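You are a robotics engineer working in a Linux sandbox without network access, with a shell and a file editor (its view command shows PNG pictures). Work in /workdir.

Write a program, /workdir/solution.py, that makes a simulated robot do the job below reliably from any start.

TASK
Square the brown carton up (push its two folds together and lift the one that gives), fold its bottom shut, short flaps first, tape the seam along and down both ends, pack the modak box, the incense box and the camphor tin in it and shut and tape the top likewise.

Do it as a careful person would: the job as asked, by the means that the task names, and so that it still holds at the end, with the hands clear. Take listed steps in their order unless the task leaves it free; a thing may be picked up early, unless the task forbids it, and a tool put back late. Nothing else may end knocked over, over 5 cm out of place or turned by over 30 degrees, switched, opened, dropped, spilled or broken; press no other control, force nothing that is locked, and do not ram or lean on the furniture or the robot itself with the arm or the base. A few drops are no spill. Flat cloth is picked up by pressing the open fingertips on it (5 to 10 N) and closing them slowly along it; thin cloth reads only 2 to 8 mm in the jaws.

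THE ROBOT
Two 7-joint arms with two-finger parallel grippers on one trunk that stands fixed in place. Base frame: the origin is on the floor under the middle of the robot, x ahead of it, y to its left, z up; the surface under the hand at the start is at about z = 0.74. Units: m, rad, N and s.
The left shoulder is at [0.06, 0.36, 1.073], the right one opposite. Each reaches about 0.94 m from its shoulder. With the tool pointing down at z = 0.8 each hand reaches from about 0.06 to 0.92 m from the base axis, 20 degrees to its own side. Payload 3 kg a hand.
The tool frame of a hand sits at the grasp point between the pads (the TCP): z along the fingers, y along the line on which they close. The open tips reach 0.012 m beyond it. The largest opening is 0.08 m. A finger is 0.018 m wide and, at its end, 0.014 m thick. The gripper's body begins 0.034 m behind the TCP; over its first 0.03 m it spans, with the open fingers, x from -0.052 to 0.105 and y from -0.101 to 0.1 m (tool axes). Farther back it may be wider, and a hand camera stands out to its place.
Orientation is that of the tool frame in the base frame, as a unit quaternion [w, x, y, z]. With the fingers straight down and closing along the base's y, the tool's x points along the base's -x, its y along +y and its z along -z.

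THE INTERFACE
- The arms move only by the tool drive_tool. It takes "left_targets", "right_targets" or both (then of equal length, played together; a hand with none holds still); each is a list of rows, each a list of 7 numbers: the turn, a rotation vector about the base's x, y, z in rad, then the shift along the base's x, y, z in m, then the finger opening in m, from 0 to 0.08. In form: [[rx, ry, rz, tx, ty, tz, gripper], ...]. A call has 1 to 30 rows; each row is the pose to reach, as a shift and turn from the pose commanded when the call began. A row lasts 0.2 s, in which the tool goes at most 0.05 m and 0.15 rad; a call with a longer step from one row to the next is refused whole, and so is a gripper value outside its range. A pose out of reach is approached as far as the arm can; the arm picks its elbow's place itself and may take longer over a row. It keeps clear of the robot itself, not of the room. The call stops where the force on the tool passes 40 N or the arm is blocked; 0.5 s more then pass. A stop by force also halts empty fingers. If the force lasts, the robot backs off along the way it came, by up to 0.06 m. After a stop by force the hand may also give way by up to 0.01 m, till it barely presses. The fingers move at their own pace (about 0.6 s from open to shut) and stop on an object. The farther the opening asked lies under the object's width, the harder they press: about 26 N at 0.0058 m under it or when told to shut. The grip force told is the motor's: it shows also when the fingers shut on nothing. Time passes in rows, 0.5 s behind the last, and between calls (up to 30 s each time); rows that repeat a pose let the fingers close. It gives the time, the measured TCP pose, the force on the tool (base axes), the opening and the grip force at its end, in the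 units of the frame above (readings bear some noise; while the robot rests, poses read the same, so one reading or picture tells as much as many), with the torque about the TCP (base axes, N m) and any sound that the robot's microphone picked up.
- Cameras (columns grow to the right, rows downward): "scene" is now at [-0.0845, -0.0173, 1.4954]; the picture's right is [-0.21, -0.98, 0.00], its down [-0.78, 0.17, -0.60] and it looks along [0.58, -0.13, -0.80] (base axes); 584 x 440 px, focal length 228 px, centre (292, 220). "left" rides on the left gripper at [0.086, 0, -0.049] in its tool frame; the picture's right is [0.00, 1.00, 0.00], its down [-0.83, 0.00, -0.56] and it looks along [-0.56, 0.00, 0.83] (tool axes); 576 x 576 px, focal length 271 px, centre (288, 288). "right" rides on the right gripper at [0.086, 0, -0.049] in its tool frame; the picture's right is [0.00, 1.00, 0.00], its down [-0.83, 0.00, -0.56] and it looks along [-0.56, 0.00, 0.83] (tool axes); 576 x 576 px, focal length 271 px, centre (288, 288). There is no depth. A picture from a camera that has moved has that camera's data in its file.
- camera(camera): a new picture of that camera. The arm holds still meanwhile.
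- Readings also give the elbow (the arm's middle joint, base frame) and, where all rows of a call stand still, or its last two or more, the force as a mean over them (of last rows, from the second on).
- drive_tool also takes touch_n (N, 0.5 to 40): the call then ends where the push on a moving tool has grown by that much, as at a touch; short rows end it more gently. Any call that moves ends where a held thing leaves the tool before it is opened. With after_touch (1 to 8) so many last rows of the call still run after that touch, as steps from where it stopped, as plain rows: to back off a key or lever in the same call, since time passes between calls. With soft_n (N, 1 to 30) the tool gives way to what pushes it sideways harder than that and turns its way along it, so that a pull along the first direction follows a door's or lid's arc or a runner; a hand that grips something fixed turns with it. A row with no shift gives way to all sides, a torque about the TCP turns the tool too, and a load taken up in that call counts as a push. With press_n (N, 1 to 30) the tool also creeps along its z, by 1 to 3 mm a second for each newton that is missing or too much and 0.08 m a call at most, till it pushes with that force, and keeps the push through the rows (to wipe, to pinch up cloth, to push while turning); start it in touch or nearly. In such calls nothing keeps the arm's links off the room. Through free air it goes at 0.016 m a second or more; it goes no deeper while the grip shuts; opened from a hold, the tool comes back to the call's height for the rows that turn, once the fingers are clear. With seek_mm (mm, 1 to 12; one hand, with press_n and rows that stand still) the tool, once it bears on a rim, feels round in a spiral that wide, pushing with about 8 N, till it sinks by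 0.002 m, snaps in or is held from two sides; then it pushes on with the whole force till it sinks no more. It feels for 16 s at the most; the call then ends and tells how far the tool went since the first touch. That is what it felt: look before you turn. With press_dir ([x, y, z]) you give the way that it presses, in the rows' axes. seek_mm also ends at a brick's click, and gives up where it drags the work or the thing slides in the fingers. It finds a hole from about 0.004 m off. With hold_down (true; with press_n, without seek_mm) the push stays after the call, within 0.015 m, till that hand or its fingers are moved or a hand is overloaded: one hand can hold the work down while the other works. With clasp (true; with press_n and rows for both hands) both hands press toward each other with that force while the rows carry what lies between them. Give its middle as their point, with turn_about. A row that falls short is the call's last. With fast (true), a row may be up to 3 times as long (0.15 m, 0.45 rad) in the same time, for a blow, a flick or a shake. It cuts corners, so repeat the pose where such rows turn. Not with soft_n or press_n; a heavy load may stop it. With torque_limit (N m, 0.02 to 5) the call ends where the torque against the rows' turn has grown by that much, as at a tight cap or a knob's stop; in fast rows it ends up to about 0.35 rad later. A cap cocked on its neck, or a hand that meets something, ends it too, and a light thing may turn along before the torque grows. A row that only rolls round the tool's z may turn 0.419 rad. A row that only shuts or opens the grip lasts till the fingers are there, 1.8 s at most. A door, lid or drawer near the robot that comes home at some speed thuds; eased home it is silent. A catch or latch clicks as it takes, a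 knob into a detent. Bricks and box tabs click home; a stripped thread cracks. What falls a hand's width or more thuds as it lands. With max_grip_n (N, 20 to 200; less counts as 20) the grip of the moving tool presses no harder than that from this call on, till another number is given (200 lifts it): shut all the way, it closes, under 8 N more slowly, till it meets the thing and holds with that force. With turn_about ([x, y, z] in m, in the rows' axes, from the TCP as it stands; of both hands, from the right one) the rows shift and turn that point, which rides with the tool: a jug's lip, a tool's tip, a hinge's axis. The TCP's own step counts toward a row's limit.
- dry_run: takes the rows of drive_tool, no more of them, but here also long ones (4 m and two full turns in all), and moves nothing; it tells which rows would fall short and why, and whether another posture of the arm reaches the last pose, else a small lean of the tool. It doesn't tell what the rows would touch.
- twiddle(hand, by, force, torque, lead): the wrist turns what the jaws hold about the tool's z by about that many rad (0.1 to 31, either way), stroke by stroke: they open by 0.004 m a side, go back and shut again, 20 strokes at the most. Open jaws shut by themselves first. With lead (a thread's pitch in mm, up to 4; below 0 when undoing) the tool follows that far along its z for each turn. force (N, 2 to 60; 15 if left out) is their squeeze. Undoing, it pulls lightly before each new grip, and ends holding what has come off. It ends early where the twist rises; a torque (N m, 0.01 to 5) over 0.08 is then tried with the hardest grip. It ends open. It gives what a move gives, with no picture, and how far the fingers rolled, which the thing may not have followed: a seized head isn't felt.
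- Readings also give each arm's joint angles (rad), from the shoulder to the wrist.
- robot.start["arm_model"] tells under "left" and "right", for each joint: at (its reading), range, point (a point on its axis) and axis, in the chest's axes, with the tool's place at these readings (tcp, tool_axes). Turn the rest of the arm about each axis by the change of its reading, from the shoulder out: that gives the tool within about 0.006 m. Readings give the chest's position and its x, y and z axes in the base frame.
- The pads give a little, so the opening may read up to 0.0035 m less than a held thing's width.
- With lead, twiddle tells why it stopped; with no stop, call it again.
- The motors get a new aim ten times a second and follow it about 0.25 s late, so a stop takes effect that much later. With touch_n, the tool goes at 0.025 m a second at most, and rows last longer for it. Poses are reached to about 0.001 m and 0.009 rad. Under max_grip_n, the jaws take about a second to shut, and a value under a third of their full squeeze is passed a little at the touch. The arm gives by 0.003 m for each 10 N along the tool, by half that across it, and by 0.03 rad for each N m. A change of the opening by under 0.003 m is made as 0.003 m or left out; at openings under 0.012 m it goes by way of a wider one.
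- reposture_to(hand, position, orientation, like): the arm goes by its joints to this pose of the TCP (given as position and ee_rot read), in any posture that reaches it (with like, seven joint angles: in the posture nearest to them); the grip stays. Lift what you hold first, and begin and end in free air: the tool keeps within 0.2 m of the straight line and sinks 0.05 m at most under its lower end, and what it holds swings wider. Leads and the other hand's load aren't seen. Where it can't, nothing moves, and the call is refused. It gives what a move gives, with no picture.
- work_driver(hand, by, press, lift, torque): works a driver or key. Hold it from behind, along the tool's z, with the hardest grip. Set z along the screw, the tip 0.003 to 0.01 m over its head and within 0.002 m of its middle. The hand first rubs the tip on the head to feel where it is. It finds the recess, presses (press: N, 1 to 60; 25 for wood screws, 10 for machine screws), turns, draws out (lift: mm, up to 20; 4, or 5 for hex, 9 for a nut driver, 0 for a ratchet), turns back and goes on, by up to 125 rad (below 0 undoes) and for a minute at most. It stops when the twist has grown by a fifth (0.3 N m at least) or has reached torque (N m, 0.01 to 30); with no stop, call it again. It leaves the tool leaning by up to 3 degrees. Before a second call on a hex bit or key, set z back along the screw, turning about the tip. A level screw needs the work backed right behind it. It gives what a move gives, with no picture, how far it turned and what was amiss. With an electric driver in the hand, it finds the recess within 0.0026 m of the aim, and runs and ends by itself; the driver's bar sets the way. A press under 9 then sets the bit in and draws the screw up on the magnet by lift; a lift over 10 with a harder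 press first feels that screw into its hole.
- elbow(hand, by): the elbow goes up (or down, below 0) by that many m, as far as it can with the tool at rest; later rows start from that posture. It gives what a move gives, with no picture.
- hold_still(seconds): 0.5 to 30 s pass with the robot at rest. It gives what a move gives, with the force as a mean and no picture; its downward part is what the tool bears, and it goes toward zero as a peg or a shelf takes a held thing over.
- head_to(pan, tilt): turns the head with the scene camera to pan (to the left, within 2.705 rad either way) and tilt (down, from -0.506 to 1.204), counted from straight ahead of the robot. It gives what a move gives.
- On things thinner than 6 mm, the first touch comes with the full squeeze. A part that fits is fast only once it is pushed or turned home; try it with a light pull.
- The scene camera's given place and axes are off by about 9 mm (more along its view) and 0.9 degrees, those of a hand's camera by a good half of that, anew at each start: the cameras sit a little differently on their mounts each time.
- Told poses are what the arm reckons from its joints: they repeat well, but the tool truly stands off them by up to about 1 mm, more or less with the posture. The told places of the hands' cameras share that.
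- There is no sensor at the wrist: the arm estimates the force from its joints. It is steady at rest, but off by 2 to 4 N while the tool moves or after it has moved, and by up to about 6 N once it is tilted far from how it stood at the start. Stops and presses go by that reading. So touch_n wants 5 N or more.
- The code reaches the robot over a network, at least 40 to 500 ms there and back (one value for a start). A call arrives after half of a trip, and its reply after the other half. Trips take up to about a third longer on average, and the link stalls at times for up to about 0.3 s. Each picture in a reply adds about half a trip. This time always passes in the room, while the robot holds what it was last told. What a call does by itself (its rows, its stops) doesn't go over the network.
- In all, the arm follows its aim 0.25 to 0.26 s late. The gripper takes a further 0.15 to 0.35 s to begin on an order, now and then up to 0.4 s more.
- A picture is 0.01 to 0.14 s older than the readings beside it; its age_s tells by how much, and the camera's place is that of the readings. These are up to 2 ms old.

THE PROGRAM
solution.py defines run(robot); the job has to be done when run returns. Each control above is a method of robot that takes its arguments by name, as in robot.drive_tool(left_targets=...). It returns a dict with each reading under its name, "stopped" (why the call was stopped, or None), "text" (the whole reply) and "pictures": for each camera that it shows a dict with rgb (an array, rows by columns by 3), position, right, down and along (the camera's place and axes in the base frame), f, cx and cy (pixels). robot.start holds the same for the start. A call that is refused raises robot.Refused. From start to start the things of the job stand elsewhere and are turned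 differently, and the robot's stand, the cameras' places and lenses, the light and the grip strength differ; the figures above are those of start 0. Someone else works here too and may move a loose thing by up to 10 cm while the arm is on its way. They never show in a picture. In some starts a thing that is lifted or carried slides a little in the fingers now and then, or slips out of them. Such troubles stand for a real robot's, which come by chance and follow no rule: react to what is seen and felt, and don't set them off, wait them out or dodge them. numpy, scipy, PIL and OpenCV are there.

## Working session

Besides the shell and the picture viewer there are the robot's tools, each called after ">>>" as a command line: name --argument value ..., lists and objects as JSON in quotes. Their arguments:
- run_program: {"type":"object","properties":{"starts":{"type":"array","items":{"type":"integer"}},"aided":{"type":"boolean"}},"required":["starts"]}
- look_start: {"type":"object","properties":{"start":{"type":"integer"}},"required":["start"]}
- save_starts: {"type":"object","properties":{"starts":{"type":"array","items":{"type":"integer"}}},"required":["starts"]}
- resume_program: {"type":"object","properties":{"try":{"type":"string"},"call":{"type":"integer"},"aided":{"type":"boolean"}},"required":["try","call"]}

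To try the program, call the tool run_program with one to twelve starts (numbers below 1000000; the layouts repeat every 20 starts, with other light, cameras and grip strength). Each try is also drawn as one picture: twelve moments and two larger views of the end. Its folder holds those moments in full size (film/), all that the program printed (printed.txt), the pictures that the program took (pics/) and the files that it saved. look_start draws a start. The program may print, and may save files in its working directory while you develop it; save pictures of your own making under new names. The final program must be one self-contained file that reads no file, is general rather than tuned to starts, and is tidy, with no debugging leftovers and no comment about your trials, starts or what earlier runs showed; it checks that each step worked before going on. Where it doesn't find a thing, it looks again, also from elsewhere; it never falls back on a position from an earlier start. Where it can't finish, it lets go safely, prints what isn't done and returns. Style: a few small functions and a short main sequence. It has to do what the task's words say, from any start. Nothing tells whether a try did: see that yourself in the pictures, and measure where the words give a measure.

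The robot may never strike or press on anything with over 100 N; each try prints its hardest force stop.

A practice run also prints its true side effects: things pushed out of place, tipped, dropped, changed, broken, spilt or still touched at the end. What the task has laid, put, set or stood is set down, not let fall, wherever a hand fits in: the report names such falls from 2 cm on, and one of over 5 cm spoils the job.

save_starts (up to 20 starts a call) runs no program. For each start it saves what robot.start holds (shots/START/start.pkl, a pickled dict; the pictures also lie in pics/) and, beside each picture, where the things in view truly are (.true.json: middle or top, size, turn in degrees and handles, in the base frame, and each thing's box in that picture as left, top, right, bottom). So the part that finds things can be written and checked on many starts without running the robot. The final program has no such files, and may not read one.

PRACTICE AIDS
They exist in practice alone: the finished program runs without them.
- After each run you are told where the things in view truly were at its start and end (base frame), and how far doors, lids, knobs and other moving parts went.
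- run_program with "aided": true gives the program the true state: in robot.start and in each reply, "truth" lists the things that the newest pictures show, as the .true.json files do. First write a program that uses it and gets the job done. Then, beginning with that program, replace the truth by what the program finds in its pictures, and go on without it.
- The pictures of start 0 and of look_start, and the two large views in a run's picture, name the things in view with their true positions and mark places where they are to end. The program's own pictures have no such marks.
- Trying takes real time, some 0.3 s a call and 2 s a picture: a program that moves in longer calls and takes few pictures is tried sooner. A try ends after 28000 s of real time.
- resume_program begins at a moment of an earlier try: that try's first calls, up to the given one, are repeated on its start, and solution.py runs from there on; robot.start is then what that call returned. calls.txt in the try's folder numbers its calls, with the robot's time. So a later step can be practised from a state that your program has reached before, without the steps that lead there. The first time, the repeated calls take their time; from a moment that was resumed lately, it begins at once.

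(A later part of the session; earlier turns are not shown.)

```bash
cd /workdir; cat > summ.py <<'E'
import pickle,json,numpy as np
from PIL import Image
for s in range(20):
    T={}
    for c in ['scene','right','left']:
        for t in json.load(open(f'shots/{s}/pics/000_{c}.true.json'))['things']: T[t['name']]=t
    st=pickle.load(open(f'shots/{s}/start.pkl','rb'))
    print('---',s,st['left_position'],st['right_position'],st['chest position'],st['chest axes'][0],st['head pan, tilt'])
    for n,t in T.items():
        if 'flap' in n: continue
        print('  ',n,{k:v for k,v in t.items() if k not in('name','box','moves','shut_open','tilt')})
for c in ['scene','right','left']:
    ims=[Image.fromarray(pickle.load(open(f'shots/{s}/start.pkl','rb'))['pictures'][c]['rgb']) for s in range(20)]
    w,h=ims[0].size
    for k in range(2):
        M=Image.new('RGB',(w*4,h*3))
        for i,im in enumerate(ims[k*10:k*10+10]): M.paste(im,((i%4)*w,(i//4)*h))
        M.save(f'pics/m_{c}{k}.png')
E
python3 summ.py
```

```text
--- 0 [0.4076, 0.0501, 1.0679] [0.4116, -0.319, 1.0745] [-0.0, 0.0002, 1.073] [1.0, 0.0004, 0.0] [-0.213, 0.932]
   brown carton {'centre': [0.503, -0.228, 0.742], 'size': [0.2, 0.096, 0.004], 'yaw': -122.0, 'foot_top_z': [0.74, 0.743]}
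   modak box {'centre': [0.385, 0.013, 0.76], 'size': [0.1, 0.055, 0.04], 'yaw': -107.0, 'foot_top_z': [0.74, 0.78]}
   brown carton inside {'top': [0.468, -0.206, 0.813], 'size': [0.188, 0.128], 'yaw': -122.0}
   incense box {'centre': [0.523, -0.026, 0.755], 'size': [0.085, 0.045, 0.03], 'yaw': -90.0, 'foot_top_z': [0.74, 0.77]}
   camphor tin {'centre': [0.592, -0.018, 0.757], 'size': [0.049, 0.049, 0.035], 'yaw': -87.0, 'foot_top_z': [0.74, 0.775]}
   brown carton back wall {'centre': [0.428, -0.346, 0.751], 'axis': [-0.84, 0.54, 0.0], 'pivot': [0.375, -0.431, 0.749], 'now': 178.0}
   brown carton left wall {'centre': [0.519, -0.203, 0.748], 'axis': [-0.84, 0.54, 0.0], 'pivot': [0.482, -0.262, 0.749], 'now': 2.0}
   red tape gun {'centre': [0.509, -0.581, 0.769], 'size': [0.307, 0.125, 0.058], 'yaw': 19.0, 'foot_top_z': [0.74, 0.798], 'handles': [[0.426, -0.628, 0.769]]}
--- 1 [0.5384, 0.2395, 1.0192] [0.6155, -0.2604, 1.0417] [0.0001, 0.0001, 1.0731] [1.0, 0.0004, 0.0] [-0.038, 0.948]
   brown carton {'centre': [0.468, -0.13, 0.742], 'size': [0.2, 0.096, 0.004], 'yaw': -93.0, 'foot_top_z': [0.74, 0.743]}
   modak box {'centre': [0.341, 0.147, 0.76], 'size': [0.1, 0.055, 0.04], 'yaw': -87.0, 'foot_top_z': [0.74, 0.78]}
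   brown carton inside {'top': [0.426, -0.128, 0.813], 'size': [0.188, 0.128], 'yaw': -93.0}
   incense box {'centre': [0.477, 0.135, 0.755], 'size': [0.085, 0.045, 0.03], 'yaw': -76.0, 'foot_top_z': [0.74, 0.77]}
   camphor tin {'centre': [0.56, 0.129, 0.757], 'size': [0.049, 0.049, 0.035], 'yaw': -102.0, 'foot_top_z': [0.74, 0.775]}
   carton leaflet {'centre': [0.788, -0.173, 0.873], 'size': [0.42, 0.193, 0.265], 'yaw': -100.0, 'foot_top_z': [0.74, 1.005]}
   brown carton back wall {'centre': [0.461, -0.269, 0.751], 'axis': [-1.0, 0.04, 0.0], 'pivot': [0.457, -0.369, 0.749], 'now': 178.0}
   brown carton left wall {'centre': [0.469, -0.099, 0.748], 'axis': [-1.0, 0.04, 0.0], 'pivot': [0.466, -0.169, 0.749], 'now': 2.0}
   red tape gun {'centre': [0.462, -0.479, 0.769], 'size': [0.307, 0.125, 0.058], 'yaw': 7.0, 'foot_top_z': [0.74, 0.798], 'handles': [[0.372, -0.507, 0.769]]}
--- 2 [0.6503, 0.011, 1.0774] [0.3785, -0.3586, 1.006] [-0.0002, 0.0, 1.073] [1.0, 0.0004, 0.0] [-0.326, 0.967]
   modak box {'centre': [0.383, 0.043, 0.76], 'size': [0.1, 0.055, 0.04], 'yaw': -106.0, 'foot_top_z': [0.74, 0.78]}
   brown carton inside {'top': [0.435, -0.244, 0.813], 'size': [0.188, 0.128], 'yaw': -64.0}
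   incense box {'centre': [0.478, -0.013, 0.755], 'size': [0.085, 0.045, 0.03], 'yaw': -105.0, 'foot_top_z': [0.74, 0.77]}
   camphor tin {'centre': [0.559, -0.02, 0.757], 'size': [0.049, 0.049, 0.035], 'yaw': -100.0, 'foot_top_z': [0.74, 0.775]}
   brown carton back wall {'centre': [0.533, -0.351, 0.751], 'axis': [-0.9, -0.43, 0.0], 'pivot': [0.576, -0.442, 0.749], 'now': 178.0}
   brown carton left wall {'centre': [0.459, -0.198, 0.748], 'axis': [-0.9, -0.43, 0.0], 'pivot': [0.49, -0.261, 0.749], 'now': 2.0}
   red tape gun {'centre': [0.457, -0.563, 0.769], 'size': [0.307, 0.125, 0.058], 'yaw': 3.0, 'foot_top_z': [0.74, 0.798], 'handles': [[0.365, -0.586, 0.769]]}
   carton leaflet {'centre': [0.808, -0.261, 0.873], 'size': [0.42, 0.193, 0.265], 'yaw': -82.0, 'foot_top_z': [0.74, 1.005]}
--- 3 [0.5887, 0.2613, 1.0055] [0.4974, -0.1934, 0.9763] [0.0001, -0.0001, 1.073] [1.0, 0.0004, 0.0] [0.016, 0.923]
   modak box {'centre': [0.367, 0.141, 0.76], 'size': [0.1, 0.055, 0.04], 'yaw': -98.0, 'foot_top_z': [0.74, 0.78]}
   brown carton inside {'top': [0.419, -0.121, 0.813], 'size': [0.188, 0.128], 'yaw': -93.0}
   incense box {'centre': [0.49, 0.101, 0.755], 'size': [0.085, 0.045, 0.03], 'yaw': -65.0, 'foot_top_z': [0.74, 0.77]}
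   camphor tin {'centre': [0.582, 0.15, 0.757], 'size': [0.049, 0.049, 0.035], 'yaw': -91.0, 'foot_top_z': [0.74, 0.775]}
   brown carton back wall {'centre': [0.455, -0.262, 0.751], 'axis': [-1.0, 0.04, 0.0], 'pivot': [0.451, -0.362, 0.749], 'now': 178.0}
   brown carton left wall {'centre': [0.463, -0.092, 0.748], 'axis': [-1.0, 0.04, 0.0], 'pivot': [0.46, -0.162, 0.749], 'now': 2.0}
   carton leaflet {'centre': [0.807, -0.172, 0.873], 'size': [0.42, 0.193, 0.265], 'yaw': -91.0, 'foot_top_z': [0.74, 1.005]}
   red tape gun {'centre': [0.484, -0.503, 0.769], 'size': [0.307, 0.125, 0.058], 'yaw': 0.0, 'foot_top_z': [0.74, 0.798], 'handles': [[0.391, -0.52, 0.769]]}
--- 4 [0.4067, 0.0558, 1.052] [0.5074, -0.3598, 1.0697] [-0.0, 0.0001, 1.0729] [1.0, 0.0004, 0.0] [-0.138, 0.986]
   brown carton {'centre': [0.429, -0.184, 0.742], 'size': [0.2, 0.096, 0.004], 'yaw': -94.0, 'foot_top_z': [0.74, 0.743]}
   modak box {'centre': [0.322, 0.078, 0.76], 'size': [0.1, 0.055, 0.04], 'yaw': -116.0, 'foot_top_z': [0.74, 0.78]}
   brown carton inside {'top': [0.387, -0.181, 0.813], 'size': [0.188, 0.128], 'yaw': -94.0}
   incense box {'centre': [0.44, 0.031, 0.755], 'size': [0.085, 0.045, 0.03], 'yaw': -88.0, 'foot_top_z': [0.74, 0.77]}
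   camphor tin {'centre': [0.514, 0.021, 0.757], 'size': [0.049, 0.049, 0.035], 'yaw': -73.0, 'foot_top_z': [0.74, 0.775]}
   brown carton back wall {'centre': [0.418, -0.324, 0.751], 'axis': [-1.0, 0.08, 0.0], 'pivot': [0.41, -0.424, 0.749], 'now': 178.0}
   red tape gun {'centre': [0.416, -0.535, 0.769], 'size': [0.307, 0.125, 0.058], 'yaw': 14.0, 'foot_top_z': [0.74, 0.798], 'handles': [[0.329, -0.574, 0.769]]}
   carton leaflet {'centre': [0.757, -0.243, 0.873], 'size': [0.42, 0.193, 0.265], 'yaw': -97.0, 'foot_top_z': [0.74, 1.005]}
   brown carton left wall {'centre': [0.431, -0.154, 0.748], 'axis': [-1.0, 0.08, 0.0], 'pivot': [0.426, -0.224, 0.749], 'now': 2.0}
--- 5 [0.4723, 0.2708, 0.9905] [0.5296, -0.1507, 1.0702] [0.0001, -0.0, 1.073] [1.0, 0.0004, 0.0] [-0.01, 0.963]
   brown carton {'centre': [0.442, -0.055, 0.742], 'size': [0.2, 0.096, 0.004], 'yaw': -97.0, 'foot_top_z': [0.74, 0.743]}
   modak box {'centre': [0.366, 0.155, 0.76], 'size': [0.1, 0.055, 0.04], 'yaw': -96.0, 'foot_top_z': [0.74, 0.78]}
   brown carton inside {'top': [0.4, -0.049, 0.813], 'size': [0.188, 0.128], 'yaw': -97.0}
   incense box {'centre': [0.487, 0.15, 0.755], 'size': [0.085, 0.045, 0.03], 'yaw': -104.0, 'foot_top_z': [0.74, 0.77]}
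   camphor tin {'centre': [0.566, 0.173, 0.757], 'size': [0.049, 0.049, 0.035], 'yaw': -74.0, 'foot_top_z': [0.74, 0.775]}
   carton leaflet {'centre': [0.744, -0.112, 0.873], 'size': [0.42, 0.193, 0.265], 'yaw': -102.0, 'foot_top_z': [0.74, 1.005]}
   brown carton back wall {'centre': [0.424, -0.193, 0.751], 'axis': [-0.99, 0.13, 0.0], 'pivot': [0.411, -0.292, 0.749], 'now': 178.0}
   brown carton left wall {'centre': [0.446, -0.025, 0.748], 'axis': [-0.99, 0.13, 0.0], 'pivot': [0.437, -0.094, 0.749], 'now': 2.0}
   red tape gun {'centre': [0.471, -0.454, 0.769], 'size': [0.307, 0.125, 0.058], 'yaw': 2.0, 'foot_top_z': [0.74, 0.798], 'handles': [[0.379, -0.475, 0.769]]}
--- 6 [0.5365, 0.2007, 1.0324] [0.5249, -0.1998, 1.0592] [0.0, 0.0002, 1.0731] [1.0, 0.0, 0.0] [-0.068, 1.087]
   brown carton {'centre': [0.385, -0.109, 0.742], 'size': [0.2, 0.096, 0.004], 'yaw': -91.0, 'foot_top_z': [0.74, 0.743]}
   modak box {'centre': [0.305, 0.196, 0.76], 'size': [0.1, 0.055, 0.04], 'yaw': -77.0, 'foot_top_z': [0.74, 0.78]}
   brown carton inside {'top': [0.343, -0.108, 0.813], 'size': [0.188, 0.128], 'yaw': -91.0}
   incense box {'centre': [0.386, 0.178, 0.755], 'size': [0.085, 0.045, 0.03], 'yaw': -94.0, 'foot_top_z': [0.74, 0.77]}
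   camphor tin {'centre': [0.511, 0.123, 0.757], 'size': [0.049, 0.049, 0.035], 'yaw': -80.0, 'foot_top_z': [0.74, 0.775]}
   carton leaflet {'centre': [0.693, -0.1, 0.873], 'size': [0.42, 0.193, 0.265], 'yaw': -82.0, 'foot_top_z': [0.74, 1.005]}
   brown carton back wall {'centre': [0.382, -0.249, 0.751], 'axis': [-1.0, 0.03, 0.0], 'pivot': [0.379, -0.348, 0.749], 'now': 178.0}
   brown carton left wall {'centre': [0.386, -0.079, 0.748], 'axis': [-1.0, 0.03, 0.0], 'pivot': [0.384, -0.149, 0.749], 'now': 2.0}
   red tape gun {'centre': [0.433, -0.449, 0.769], 'size': [0.307, 0.125, 0.058], 'yaw': 10.0, 'foot_top_z': [0.74, 0.798], 'handles': [[0.344, -0.482, 0.769]]}
--- 7 [0.6078, 0.1102, 1.0123] [0.5511, -0.4203, 1.0087] [-0.0001, 0.0, 1.0728] [1.0, 0.0004, 0.0] [-0.079, 0.916]
   modak box {'centre': [0.384, 0.098, 0.76], 'size': [0.1, 0.055, 0.04], 'yaw': -74.0, 'foot_top_z': [0.74, 0.78]}
   brown carton inside {'top': [0.399, -0.219, 0.813], 'size': [0.188, 0.128], 'yaw': -65.0}
   incense box {'centre': [0.508, 0.025, 0.755], 'size': [0.085, 0.045, 0.03], 'yaw': -79.0, 'foot_top_z': [0.74, 0.77]}
   camphor tin {'centre': [0.602, 0.058, 0.757], 'size': [0.049, 0.049, 0.035], 'yaw': -62.0, 'foot_top_z': [0.74, 0.775]}
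   brown carton back wall {'centre': [0.496, -0.328, 0.751], 'axis': [-0.91, -0.42, 0.0], 'pivot': [0.538, -0.419, 0.749], 'now': 178.0}
   red tape gun {'centre': [0.453, -0.554, 0.769], 'size': [0.307, 0.125, 0.058], 'yaw': 15.0, 'foot_top_z': [0.74, 0.798], 'handles': [[0.367, -0.595, 0.769]]}
   carton leaflet {'centre': [0.764, -0.206, 0.873], 'size': [0.42, 0.193, 0.265], 'yaw': -93.0, 'foot_top_z': [0.74, 1.005]}
   brown carton left wall {'centre': [0.425, -0.174, 0.748], 'axis': [-0.91, -0.42, 0.0], 'pivot': [0.454, -0.238, 0.749], 'now': 2.0}
--- 8 [0.5586, 0.2316, 1.0474] [0.6002, -0.1902, 1.0688] [0.0001, 0.0001, 1.0731] [1.0, 0.0004, 0.0] [-0.038, 0.969]
   brown carton {'centre': [0.42, -0.091, 0.742], 'size': [0.2, 0.096, 0.004], 'yaw': -104.0, 'foot_top_z': [0.74, 0.743]}
   modak box {'centre': [0.331, 0.151, 0.76], 'size': [0.1, 0.055, 0.04], 'yaw': -81.0, 'foot_top_z': [0.74, 0.78]}
   brown carton inside {'top': [0.38, -0.081, 0.813], 'size': [0.188, 0.128], 'yaw': -104.0}
   incense box {'centre': [0.431, 0.163, 0.755], 'size': [0.085, 0.045, 0.03], 'yaw': -102.0, 'foot_top_z': [0.74, 0.77]}
   camphor tin {'centre': [0.578, 0.145, 0.757], 'size': [0.049, 0.049, 0.035], 'yaw': -102.0, 'foot_top_z': [0.74, 0.775]}
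   carton leaflet {'centre': [0.806, -0.125, 0.873], 'size': [0.42, 0.193, 0.265], 'yaw': -87.0, 'foot_top_z': [0.74, 1.005]}
   brown carton back wall {'centre': [0.387, -0.227, 0.751], 'axis': [-0.97, 0.24, 0.0], 'pivot': [0.362, -0.324, 0.749], 'now': 178.0}
   brown carton left wall {'centre': [0.428, -0.062, 0.748], 'axis': [-0.97, 0.24, 0.0], 'pivot': [0.411, -0.13, 0.749], 'now': 2.0}
   red tape gun {'centre': [0.459, -0.445, 0.769], 'size': [0.307, 0.125, 0.058], 'yaw': 22.0, 'foot_top_z': [0.74, 0.798], 'handles': [[0.379, -0.496, 0.769]]}
--- 9 [0.5196, 0.0975, 0.9862] [0.4116, -0.3944, 1.0818] [0.0, 0.0001, 1.0731] [1.0, 0.0004, 0.0] [-0.122, 1.086]
   brown carton {'centre': [0.453, -0.222, 0.742], 'size': [0.2, 0.096, 0.004], 'yaw': -81.0, 'foot_top_z': [0.74, 0.743]}
   modak box {'centre': [0.379, 0.038, 0.76], 'size': [0.1, 0.055, 0.04], 'yaw': -89.0, 'foot_top_z': [0.74, 0.78]}
   brown carton inside {'top': [0.411, -0.229, 0.813], 'size': [0.188, 0.128], 'yaw': -81.0}
   incense box {'centre': [0.484, -0.028, 0.755], 'size': [0.085, 0.045, 0.03], 'yaw': -101.0, 'foot_top_z': [0.74, 0.77]}
   camphor tin {'centre': [0.568, -0.008, 0.757], 'size': [0.049, 0.049, 0.035], 'yaw': -62.0, 'foot_top_z': [0.74, 0.775]}
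   brown carton back wall {'centre': [0.474, -0.361, 0.751], 'axis': [-0.99, -0.15, 0.0], 'pivot': [0.488, -0.46, 0.749], 'now': 178.0}
   red tape gun {'centre': [0.471, -0.564, 0.769], 'size': [0.307, 0.125, 0.058], 'yaw': 2.0, 'foot_top_z': [0.74, 0.798], 'handles': [[0.379, -0.585, 0.769]]}
   brown carton left wall {'centre': [0.448, -0.193, 0.748], 'axis': [-0.99, -0.15, 0.0], 'pivot': [0.459, -0.262, 0.749], 'now': 2.0}
   carton leaflet {'centre': [0.751, -0.266, 0.873], 'size': [0.42, 0.193, 0.265], 'yaw': -89.0, 'foot_top_z': [0.74, 1.005]}
--- 10 [0.5633, 0.1405, 1.0742] [0.5446, -0.3102, 0.9944] [0.0001, 0.0001, 1.073] [1.0, 0.0, 0.0] [-0.147, 1.007]
   brown carton {'centre': [0.417, -0.114, 0.742], 'size': [0.2, 0.096, 0.004], 'yaw': -69.0, 'foot_top_z': [0.74, 0.743]}
   modak box {'centre': [0.319, 0.129, 0.76], 'size': [0.1, 0.055, 0.04], 'yaw': -103.0, 'foot_top_z': [0.74, 0.78]}
   brown carton inside {'top': [0.378, -0.129, 0.813], 'size': [0.188, 0.128], 'yaw': -69.0}
   incense box {'centre': [0.431, 0.085, 0.755], 'size': [0.085, 0.045, 0.03], 'yaw': -93.0, 'foot_top_z': [0.74, 0.77]}
   camphor tin {'centre': [0.551, 0.123, 0.757], 'size': [0.049, 0.049, 0.035], 'yaw': -62.0, 'foot_top_z': [0.74, 0.775]}
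   brown carton back wall {'centre': [0.468, -0.245, 0.751], 'axis': [-0.93, -0.36, 0.0], 'pivot': [0.504, -0.338, 0.749], 'now': 178.0}
   carton leaflet {'centre': [0.753, -0.173, 0.873], 'size': [0.42, 0.193, 0.265], 'yaw': -101.0, 'foot_top_z': [0.74, 1.005]}
   red tape gun {'centre': [0.423, -0.498, 0.769], 'size': [0.307, 0.125, 0.058], 'yaw': 2.0, 'foot_top_z': [0.74, 0.798], 'handles': [[0.33, -0.518, 0.769]]}
   brown carton left wall {'centre': [0.406, -0.086, 0.748], 'axis': [-0.93, -0.36, 0.0], 'pivot': [0.432, -0.151, 0.749], 'now': 2.0}
--- 11 [0.6449, 0.2238, 1.0365] [0.5552, -0.3382, 1.0354] [0.0, 0.0, 1.073] [1.0, 0.0004, 0.0] [-0.014, 0.902]
   modak box {'centre': [0.384, 0.08, 0.76], 'size': [0.1, 0.055, 0.04], 'yaw': -87.0, 'foot_top_z': [0.74, 0.78]}
   brown carton inside {'top': [0.458, -0.172, 0.813], 'size': [0.188, 0.128], 'yaw': -105.0}
   incense box {'centre': [0.51, 0.057, 0.755], 'size': [0.085, 0.045, 0.03], 'yaw': -101.0, 'foot_top_z': [0.74, 0.77]}
   camphor tin {'centre': [0.628, 0.097, 0.757], 'size': [0.049, 0.049, 0.035], 'yaw': -106.0, 'foot_top_z': [0.74, 0.775]}
   brown carton back wall {'centre': [0.463, -0.318, 0.751], 'axis': [-0.97, 0.26, 0.0], 'pivot': [0.437, -0.415, 0.749], 'now': 178.0}
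   red tape gun {'centre': [0.497, -0.55, 0.769], 'size': [0.307, 0.125, 0.058], 'yaw': 11.0, 'foot_top_z': [0.74, 0.798], 'handles': [[0.408, -0.584, 0.769]]}
   brown carton left wall {'centre': [0.507, -0.154, 0.748], 'axis': [-0.97, 0.26, 0.0], 'pivot': [0.489, -0.221, 0.749], 'now': 2.0}
   carton leaflet {'centre': [0.853, -0.204, 0.873], 'size': [0.42, 0.193, 0.265], 'yaw': -85.0, 'foot_top_z': [0.74, 1.005]}
--- 12 [0.4831, 0.2919, 1.0137] [0.5986, -0.262, 1.0498] [0.0, -0.0, 1.073] [1.0, 0.0004, 0.0] [0.072, 0.843]
   brown carton {'centre': [0.562, -0.044, 0.742], 'size': [0.2, 0.096, 0.004], 'yaw': -96.0, 'foot_top_z': [0.74, 0.743]}
   modak box {'centre': [0.482, 0.169, 0.76], 'size': [0.1, 0.055, 0.04], 'yaw': -89.0, 'foot_top_z': [0.74, 0.78]}
   brown carton inside {'top': [0.52, -0.039, 0.813], 'size': [0.188, 0.128], 'yaw': -96.0}
   incense box {'centre': [0.558, 0.148, 0.755], 'size': [0.085, 0.045, 0.03], 'yaw': -79.0, 'foot_top_z': [0.74, 0.77]}
   camphor tin {'centre': [0.688, 0.173, 0.757], 'size': [0.049, 0.049, 0.035], 'yaw': -123.0, 'foot_top_z': [0.74, 0.775]}
   brown carton back wall {'centre': [0.548, -0.183, 0.751], 'axis': [-0.99, 0.1, 0.0], 'pivot': [0.538, -0.282, 0.749], 'now': 178.0}
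   red tape gun {'centre': [0.556, -0.453, 0.769], 'size': [0.307, 0.125, 0.058], 'yaw': 19.0, 'foot_top_z': [0.74, 0.798], 'handles': [[0.473, -0.5, 0.769]]}
   carton leaflet {'centre': [0.858, -0.105, 0.873], 'size': [0.42, 0.193, 0.265], 'yaw': -100.0, 'foot_top_z': [0.74, 1.005]}
   brown carton left wall {'centre': [0.565, -0.014, 0.748], 'axis': [-0.99, 0.1, 0.0], 'pivot': [0.558, -0.083, 0.749], 'now': 2.0}
--- 13 [0.6151, 0.2145, 1.029] [0.5887, -0.2772, 1.0156] [-0.0001, 0.0001, 1.0729] [1.0, 0.0004, 0.0] [0.028, 0.97]
   modak box {'centre': [0.308, 0.122, 0.76], 'size': [0.1, 0.055, 0.04], 'yaw': -85.0, 'foot_top_z': [0.74, 0.78]}
   brown carton inside {'top': [0.346, -0.093, 0.813], 'size': [0.188, 0.128], 'yaw': -99.0}
   incense box {'centre': [0.406, 0.157, 0.755], 'size': [0.085, 0.045, 0.03], 'yaw': -124.0, 'foot_top_z': [0.74, 0.77]}
   camphor tin {'centre': [0.519, 0.191, 0.757], 'size': [0.049, 0.049, 0.035], 'yaw': -81.0, 'foot_top_z': [0.74, 0.775]}
   carton leaflet {'centre': [0.717, -0.147, 0.873], 'size': [0.42, 0.193, 0.265], 'yaw': -89.0, 'foot_top_z': [0.74, 1.005]}
   red tape gun {'centre': [0.434, -0.441, 0.769], 'size': [0.307, 0.125, 0.058], 'yaw': 15.0, 'foot_top_z': [0.74, 0.798], 'handles': [[0.348, -0.483, 0.769]]}
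   brown carton back wall {'centre': [0.367, -0.237, 0.751], 'axis': [-0.99, 0.15, 0.0], 'pivot': [0.353, -0.336, 0.749], 'now': 178.0}
   brown carton left wall {'centre': [0.393, -0.069, 0.748], 'axis': [-0.99, 0.15, 0.0], 'pivot': [0.382, -0.138, 0.749], 'now': 2.0}
--- 14 [0.4941, 0.2703, 1.034] [0.4976, -0.2325, 1.0056] [0.0001, -0.0001, 1.0731] [1.0, 0.0, 0.0] [-0.14, 1.042]
   brown carton {'centre': [0.381, -0.066, 0.742], 'size': [0.2, 0.096, 0.004], 'yaw': -70.0, 'foot_top_z': [0.74, 0.743]}
   modak box {'centre': [0.304, 0.124, 0.76], 'size': [0.1, 0.055, 0.04], 'yaw': -84.0, 'foot_top_z': [0.74, 0.78]}
   brown carton inside {'top': [0.341, -0.081, 0.813], 'size': [0.188, 0.128], 'yaw': -70.0}
   incense box {'centre': [0.424, 0.174, 0.755], 'size': [0.085, 0.045, 0.03], 'yaw': -103.0, 'foot_top_z': [0.74, 0.77]}
   camphor tin {'centre': [0.51, 0.179, 0.757], 'size': [0.049, 0.049, 0.035], 'yaw': -79.0, 'foot_top_z': [0.74, 0.775]}
   brown carton back wall {'centre': [0.428, -0.198, 0.751], 'axis': [-0.94, -0.34, 0.0], 'pivot': [0.462, -0.292, 0.749], 'now': 178.0}
   carton leaflet {'centre': [0.739, -0.135, 0.873], 'size': [0.42, 0.193, 0.265], 'yaw': -94.0, 'foot_top_z': [0.74, 1.005]}
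   red tape gun {'centre': [0.425, -0.444, 0.769], 'size': [0.307, 0.125, 0.058], 'yaw': 17.0, 'foot_top_z': [0.74, 0.798], 'handles': [[0.34, -0.488, 0.769]]}
   brown carton left wall {'centre': [0.371, -0.038, 0.748], 'axis': [-0.94, -0.34, 0.0], 'pivot': [0.394, -0.104, 0.749], 'now': 2.0}
--- 15 [0.6424, 0.2516, 1.0064] [0.6208, -0.3049, 1.0173] [-0.0, 0.0001, 1.073] [1.0, 0.0004, 0.0] [-0.072, 0.937]
   modak box {'centre': [0.37, 0.11, 0.76], 'size': [0.1, 0.055, 0.04], 'yaw': -90.0, 'foot_top_z': [0.74, 0.78]}
   brown carton inside {'top': [0.417, -0.13, 0.813], 'size': [0.188, 0.128], 'yaw': -90.0}
   incense box {'centre': [0.47, 0.11, 0.755], 'size': [0.085, 0.045, 0.03], 'yaw': -90.0, 'foot_top_z': [0.74, 0.77]}
   camphor tin {'centre': [0.57, 0.11, 0.757], 'size': [0.049, 0.049, 0.035], 'yaw': -90.0, 'foot_top_z': [0.74, 0.775]}
   carton leaflet {'centre': [0.76, -0.18, 0.873], 'size': [0.42, 0.193, 0.265], 'yaw': -90.0, 'foot_top_z': [0.74, 1.005]}
   brown carton back wall {'centre': [0.46, -0.27, 0.751], 'axis': [-1.0, 0.0, 0.0], 'pivot': [0.46, -0.37, 0.749], 'now': 178.0}
   red tape gun {'centre': [0.47, -0.5, 0.769], 'size': [0.307, 0.125, 0.058], 'yaw': 10.0, 'foot_top_z': [0.74, 0.798], 'handles': [[0.381, -0.533, 0.769]]}
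   brown carton left wall {'centre': [0.46, -0.1, 0.748], 'axis': [-1.0, 0.0, 0.0], 'pivot': [0.46, -0.17, 0.749], 'now': 2.0}
--- 16 [0.5526, 0.1955, 1.0786] [0.5075, -0.2196, 1.024] [-0.0, -0.0, 1.073] [1.0, 0.0, 0.0] [-0.059, 0.948]
   brown carton {'centre': [0.494, -0.102, 0.742], 'size': [0.2, 0.096, 0.004], 'yaw': -102.0, 'foot_top_z': [0.74, 0.743]}
   modak box {'centre': [0.334, 0.12, 0.76], 'size': [0.1, 0.055, 0.04], 'yaw': -90.0, 'foot_top_z': [0.74, 0.78]}
   brown carton inside {'top': [0.453, -0.093, 0.813], 'size': [0.188, 0.128], 'yaw': -102.0}
   incense box {'centre': [0.507, 0.079, 0.755], 'size': [0.085, 0.045, 0.03], 'yaw': -90.0, 'foot_top_z': [0.74, 0.77]}
   camphor tin {'centre': [0.589, 0.097, 0.757], 'size': [0.049, 0.049, 0.035], 'yaw': -51.0, 'foot_top_z': [0.74, 0.775]}
   brown carton back wall {'centre': [0.464, -0.238, 0.751], 'axis': [-0.98, 0.22, 0.0], 'pivot': [0.443, -0.336, 0.749], 'now': 178.0}
   brown carton left wall {'centre': [0.501, -0.072, 0.748], 'axis': [-0.98, 0.22, 0.0], 'pivot': [0.486, -0.141, 0.749], 'now': 2.0}
   carton leaflet {'centre': [0.774, -0.176, 0.873], 'size': [0.42, 0.193, 0.265], 'yaw': -88.0, 'foot_top_z': [0.74, 1.005]}
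   red tape gun {'centre': [0.481, -0.502, 0.769], 'size': [0.307, 0.125, 0.058], 'yaw': 11.0, 'foot_top_z': [0.74, 0.798], 'handles': [[0.392, -0.536, 0.769]]}
--- 17 [0.4699, 0.2952, 0.9833] [0.514, -0.1978, 0.9768] [0.0, 0.0001, 1.0728] [1.0, 0.0004, 0.0] [0.11, 0.874]
   brown carton {'centre': [0.478, -0.068, 0.742], 'size': [0.2, 0.096, 0.004], 'yaw': -98.0, 'foot_top_z': [0.74, 0.743]}
   modak box {'centre': [0.425, 0.191, 0.76], 'size': [0.1, 0.055, 0.04], 'yaw': -101.0, 'foot_top_z': [0.74, 0.78]}
   brown carton inside {'top': [0.436, -0.063, 0.813], 'size': [0.188, 0.128], 'yaw': -98.0}
   incense box {'centre': [0.547, 0.202, 0.755], 'size': [0.085, 0.045, 0.03], 'yaw': -58.0, 'foot_top_z': [0.74, 0.77]}
   camphor tin {'centre': [0.646, 0.209, 0.757], 'size': [0.049, 0.049, 0.035], 'yaw': -92.0, 'foot_top_z': [0.74, 0.775]}
   brown carton back wall {'centre': [0.459, -0.207, 0.751], 'axis': [-0.99, 0.14, 0.0], 'pivot': [0.445, -0.306, 0.749], 'now': 178.0}
   brown carton left wall {'centre': [0.482, -0.038, 0.748], 'axis': [-0.99, 0.14, 0.0], 'pivot': [0.473, -0.108, 0.749], 'now': 2.0}
   red tape gun {'centre': [0.512, -0.413, 0.769], 'size': [0.307, 0.125, 0.058], 'yaw': 18.0, 'foot_top_z': [0.74, 0.798], 'handles': [[0.428, -0.459, 0.769]]}
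   carton leaflet {'centre': [0.832, -0.071, 0.873], 'size': [0.42, 0.193, 0.265], 'yaw': -101.0, 'foot_top_z': [0.74, 1.005]}
--- 18 [0.4796, 0.0745, 1.004] [0.5683, -0.3327, 1.0259] [0.0, 0.0001, 1.073] [1.0, 0.0004, 0.0] [-0.063, 0.972]
   brown carton {'centre': [0.41, -0.18, 0.742], 'size': [0.2, 0.096, 0.004], 'yaw': -90.0, 'foot_top_z': [0.74, 0.743]}
   modak box {'centre': [0.32, 0.06, 0.76], 'size': [0.1, 0.055, 0.04], 'yaw': -90.0, 'foot_top_z': [0.74, 0.78]}
   brown carton inside {'top': [0.367, -0.18, 0.813], 'size': [0.188, 0.128], 'yaw': -90.0}
   incense box {'centre': [0.42, 0.06, 0.755], 'size': [0.085, 0.045, 0.03], 'yaw': -90.0, 'foot_top_z': [0.74, 0.77]}
   camphor tin {'centre': [0.52, 0.06, 0.757], 'size': [0.049, 0.049, 0.035], 'yaw': -90.0, 'foot_top_z': [0.74, 0.775]}
   carton leaflet {'centre': [0.71, -0.23, 0.873], 'size': [0.42, 0.193, 0.265], 'yaw': -90.0, 'foot_top_z': [0.74, 1.005]}
   brown carton back wall {'centre': [0.41, -0.32, 0.751], 'axis': [-1.0, 0.0, 0.0], 'pivot': [0.41, -0.42, 0.749], 'now': 178.0}
   brown carton left wall {'centre': [0.41, -0.15, 0.748], 'axis': [-1.0, 0.0, 0.0], 'pivot': [0.41, -0.22, 0.749], 'now': 2.0}
   red tape gun {'centre': [0.42, -0.55, 0.769], 'size': [0.307, 0.125, 0.058], 'yaw': 10.0, 'foot_top_z': [0.74, 0.798], 'handles': [[0.331, -0.583, 0.769]]}
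--- 19 [0.4864, 0.2568, 1.0714] [0.5659, -0.2657, 1.0538] [-0.0, -0.0001, 1.0731] [1.0, 0.0004, 0.0] [-0.009, 0.967]
   brown carton {'centre': [0.488, -0.058, 0.742], 'size': [0.2, 0.096, 0.004], 'yaw': -96.0, 'foot_top_z': [0.74, 0.743]}
   modak box {'centre': [0.346, 0.135, 0.76], 'size': [0.1, 0.055, 0.04], 'yaw': -65.0, 'foot_top_z': [0.74, 0.78]}
   brown carton inside {'top': [0.446, -0.053, 0.813], 'size': [0.188, 0.128], 'yaw': -96.0}
   incense box {'centre': [0.444, 0.121, 0.755], 'size': [0.085, 0.045, 0.03], 'yaw': -102.0, 'foot_top_z': [0.74, 0.77]}
   camphor tin {'centre': [0.555, 0.2, 0.757], 'size': [0.049, 0.049, 0.035], 'yaw': -92.0, 'foot_top_z': [0.74, 0.775]}
   brown carton back wall {'centre': [0.472, -0.197, 0.751], 'axis': [-0.99, 0.11, 0.0], 'pivot': [0.461, -0.296, 0.749], 'now': 178.0}
   carton leaflet {'centre': [0.781, -0.147, 0.873], 'size': [0.42, 0.193, 0.265], 'yaw': -83.0, 'foot_top_z': [0.74, 1.005]}
   red tape gun {'centre': [0.455, -0.427, 0.769], 'size': [0.307, 0.125, 0.058], 'yaw': 1.0, 'foot_top_z': [0.74, 0.798], 'handles': [[0.361, -0.447, 0.769]]}
   brown carton left wall {'centre': [0.491, -0.028, 0.748], 'axis': [-0.99, 0.11, 0.0], 'pivot': [0.484, -0.097, 0.749], 'now': 2.0}
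```

View /workdir/pics/m_right0.png

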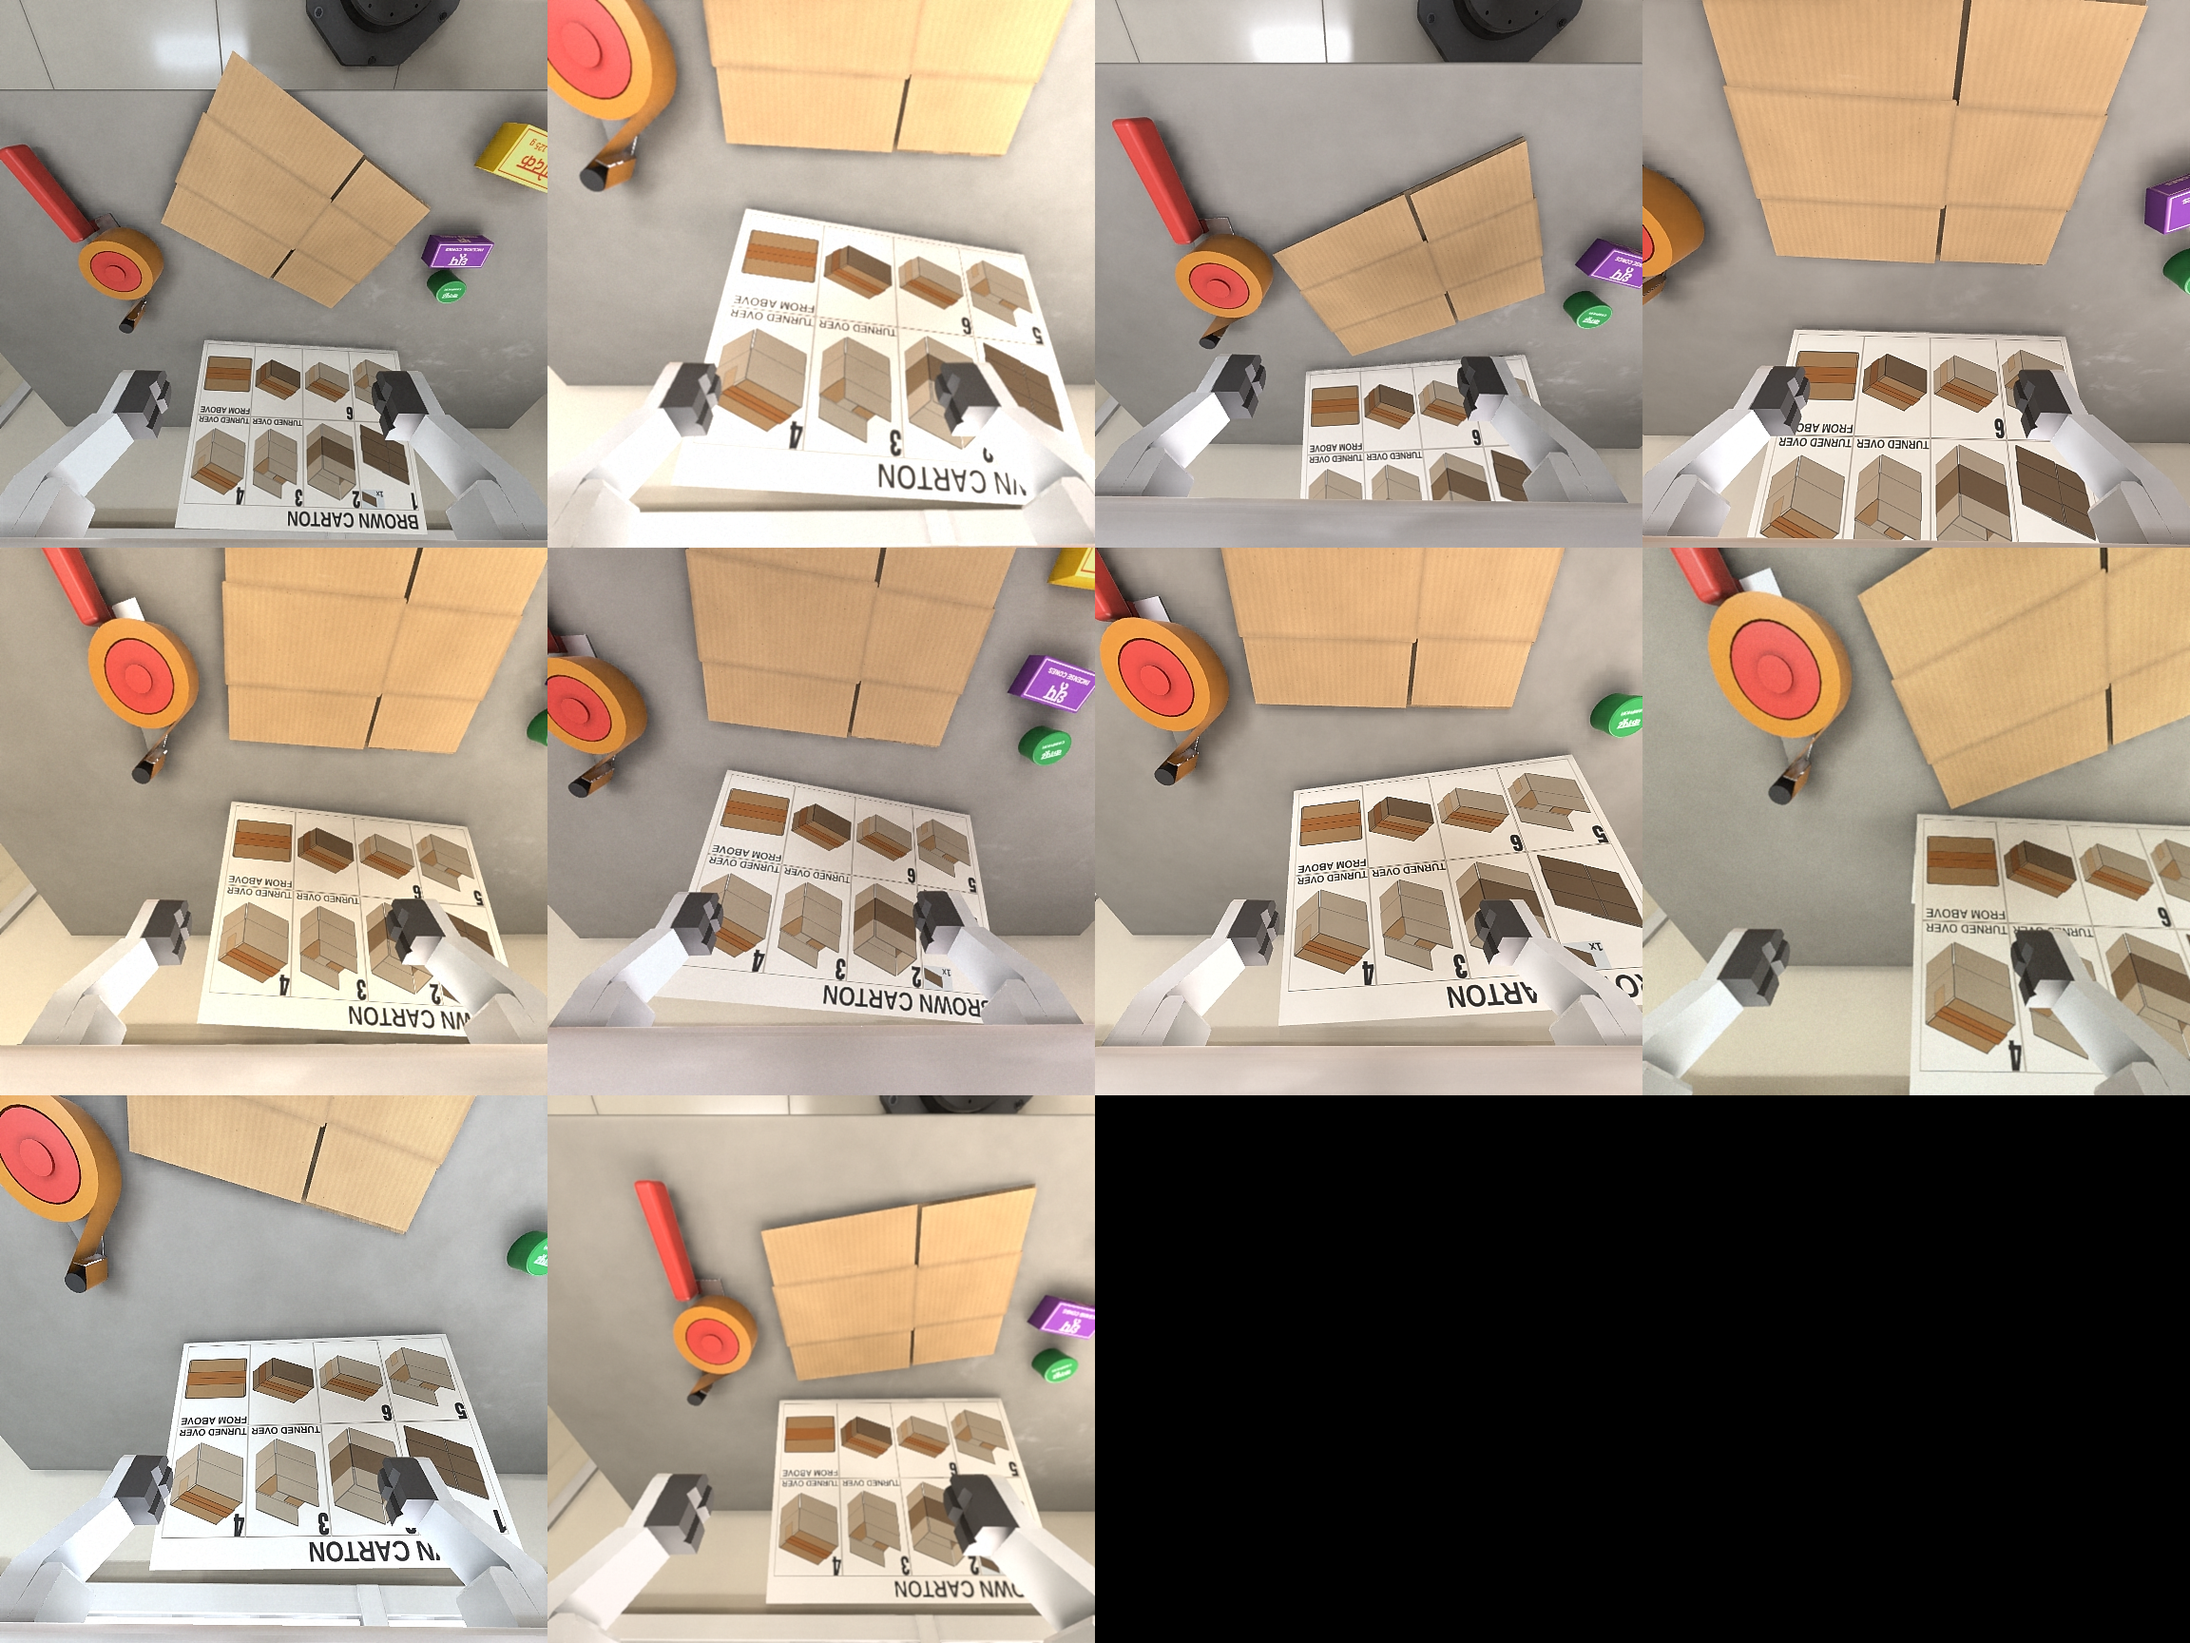

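```bash
cd /workdir; python3 -c "
import pickle
from PIL import Image
im=Image.fromarray(pickle.load(open('shots/8/start.pkl','rb'))['pictures']['right']['rgb']).rotate(180).crop((40,60,440,340)).resize((1600,1120),Image.LANCZOS); im.save('pics/leaf.png')
"
```

```text
(no output)
```

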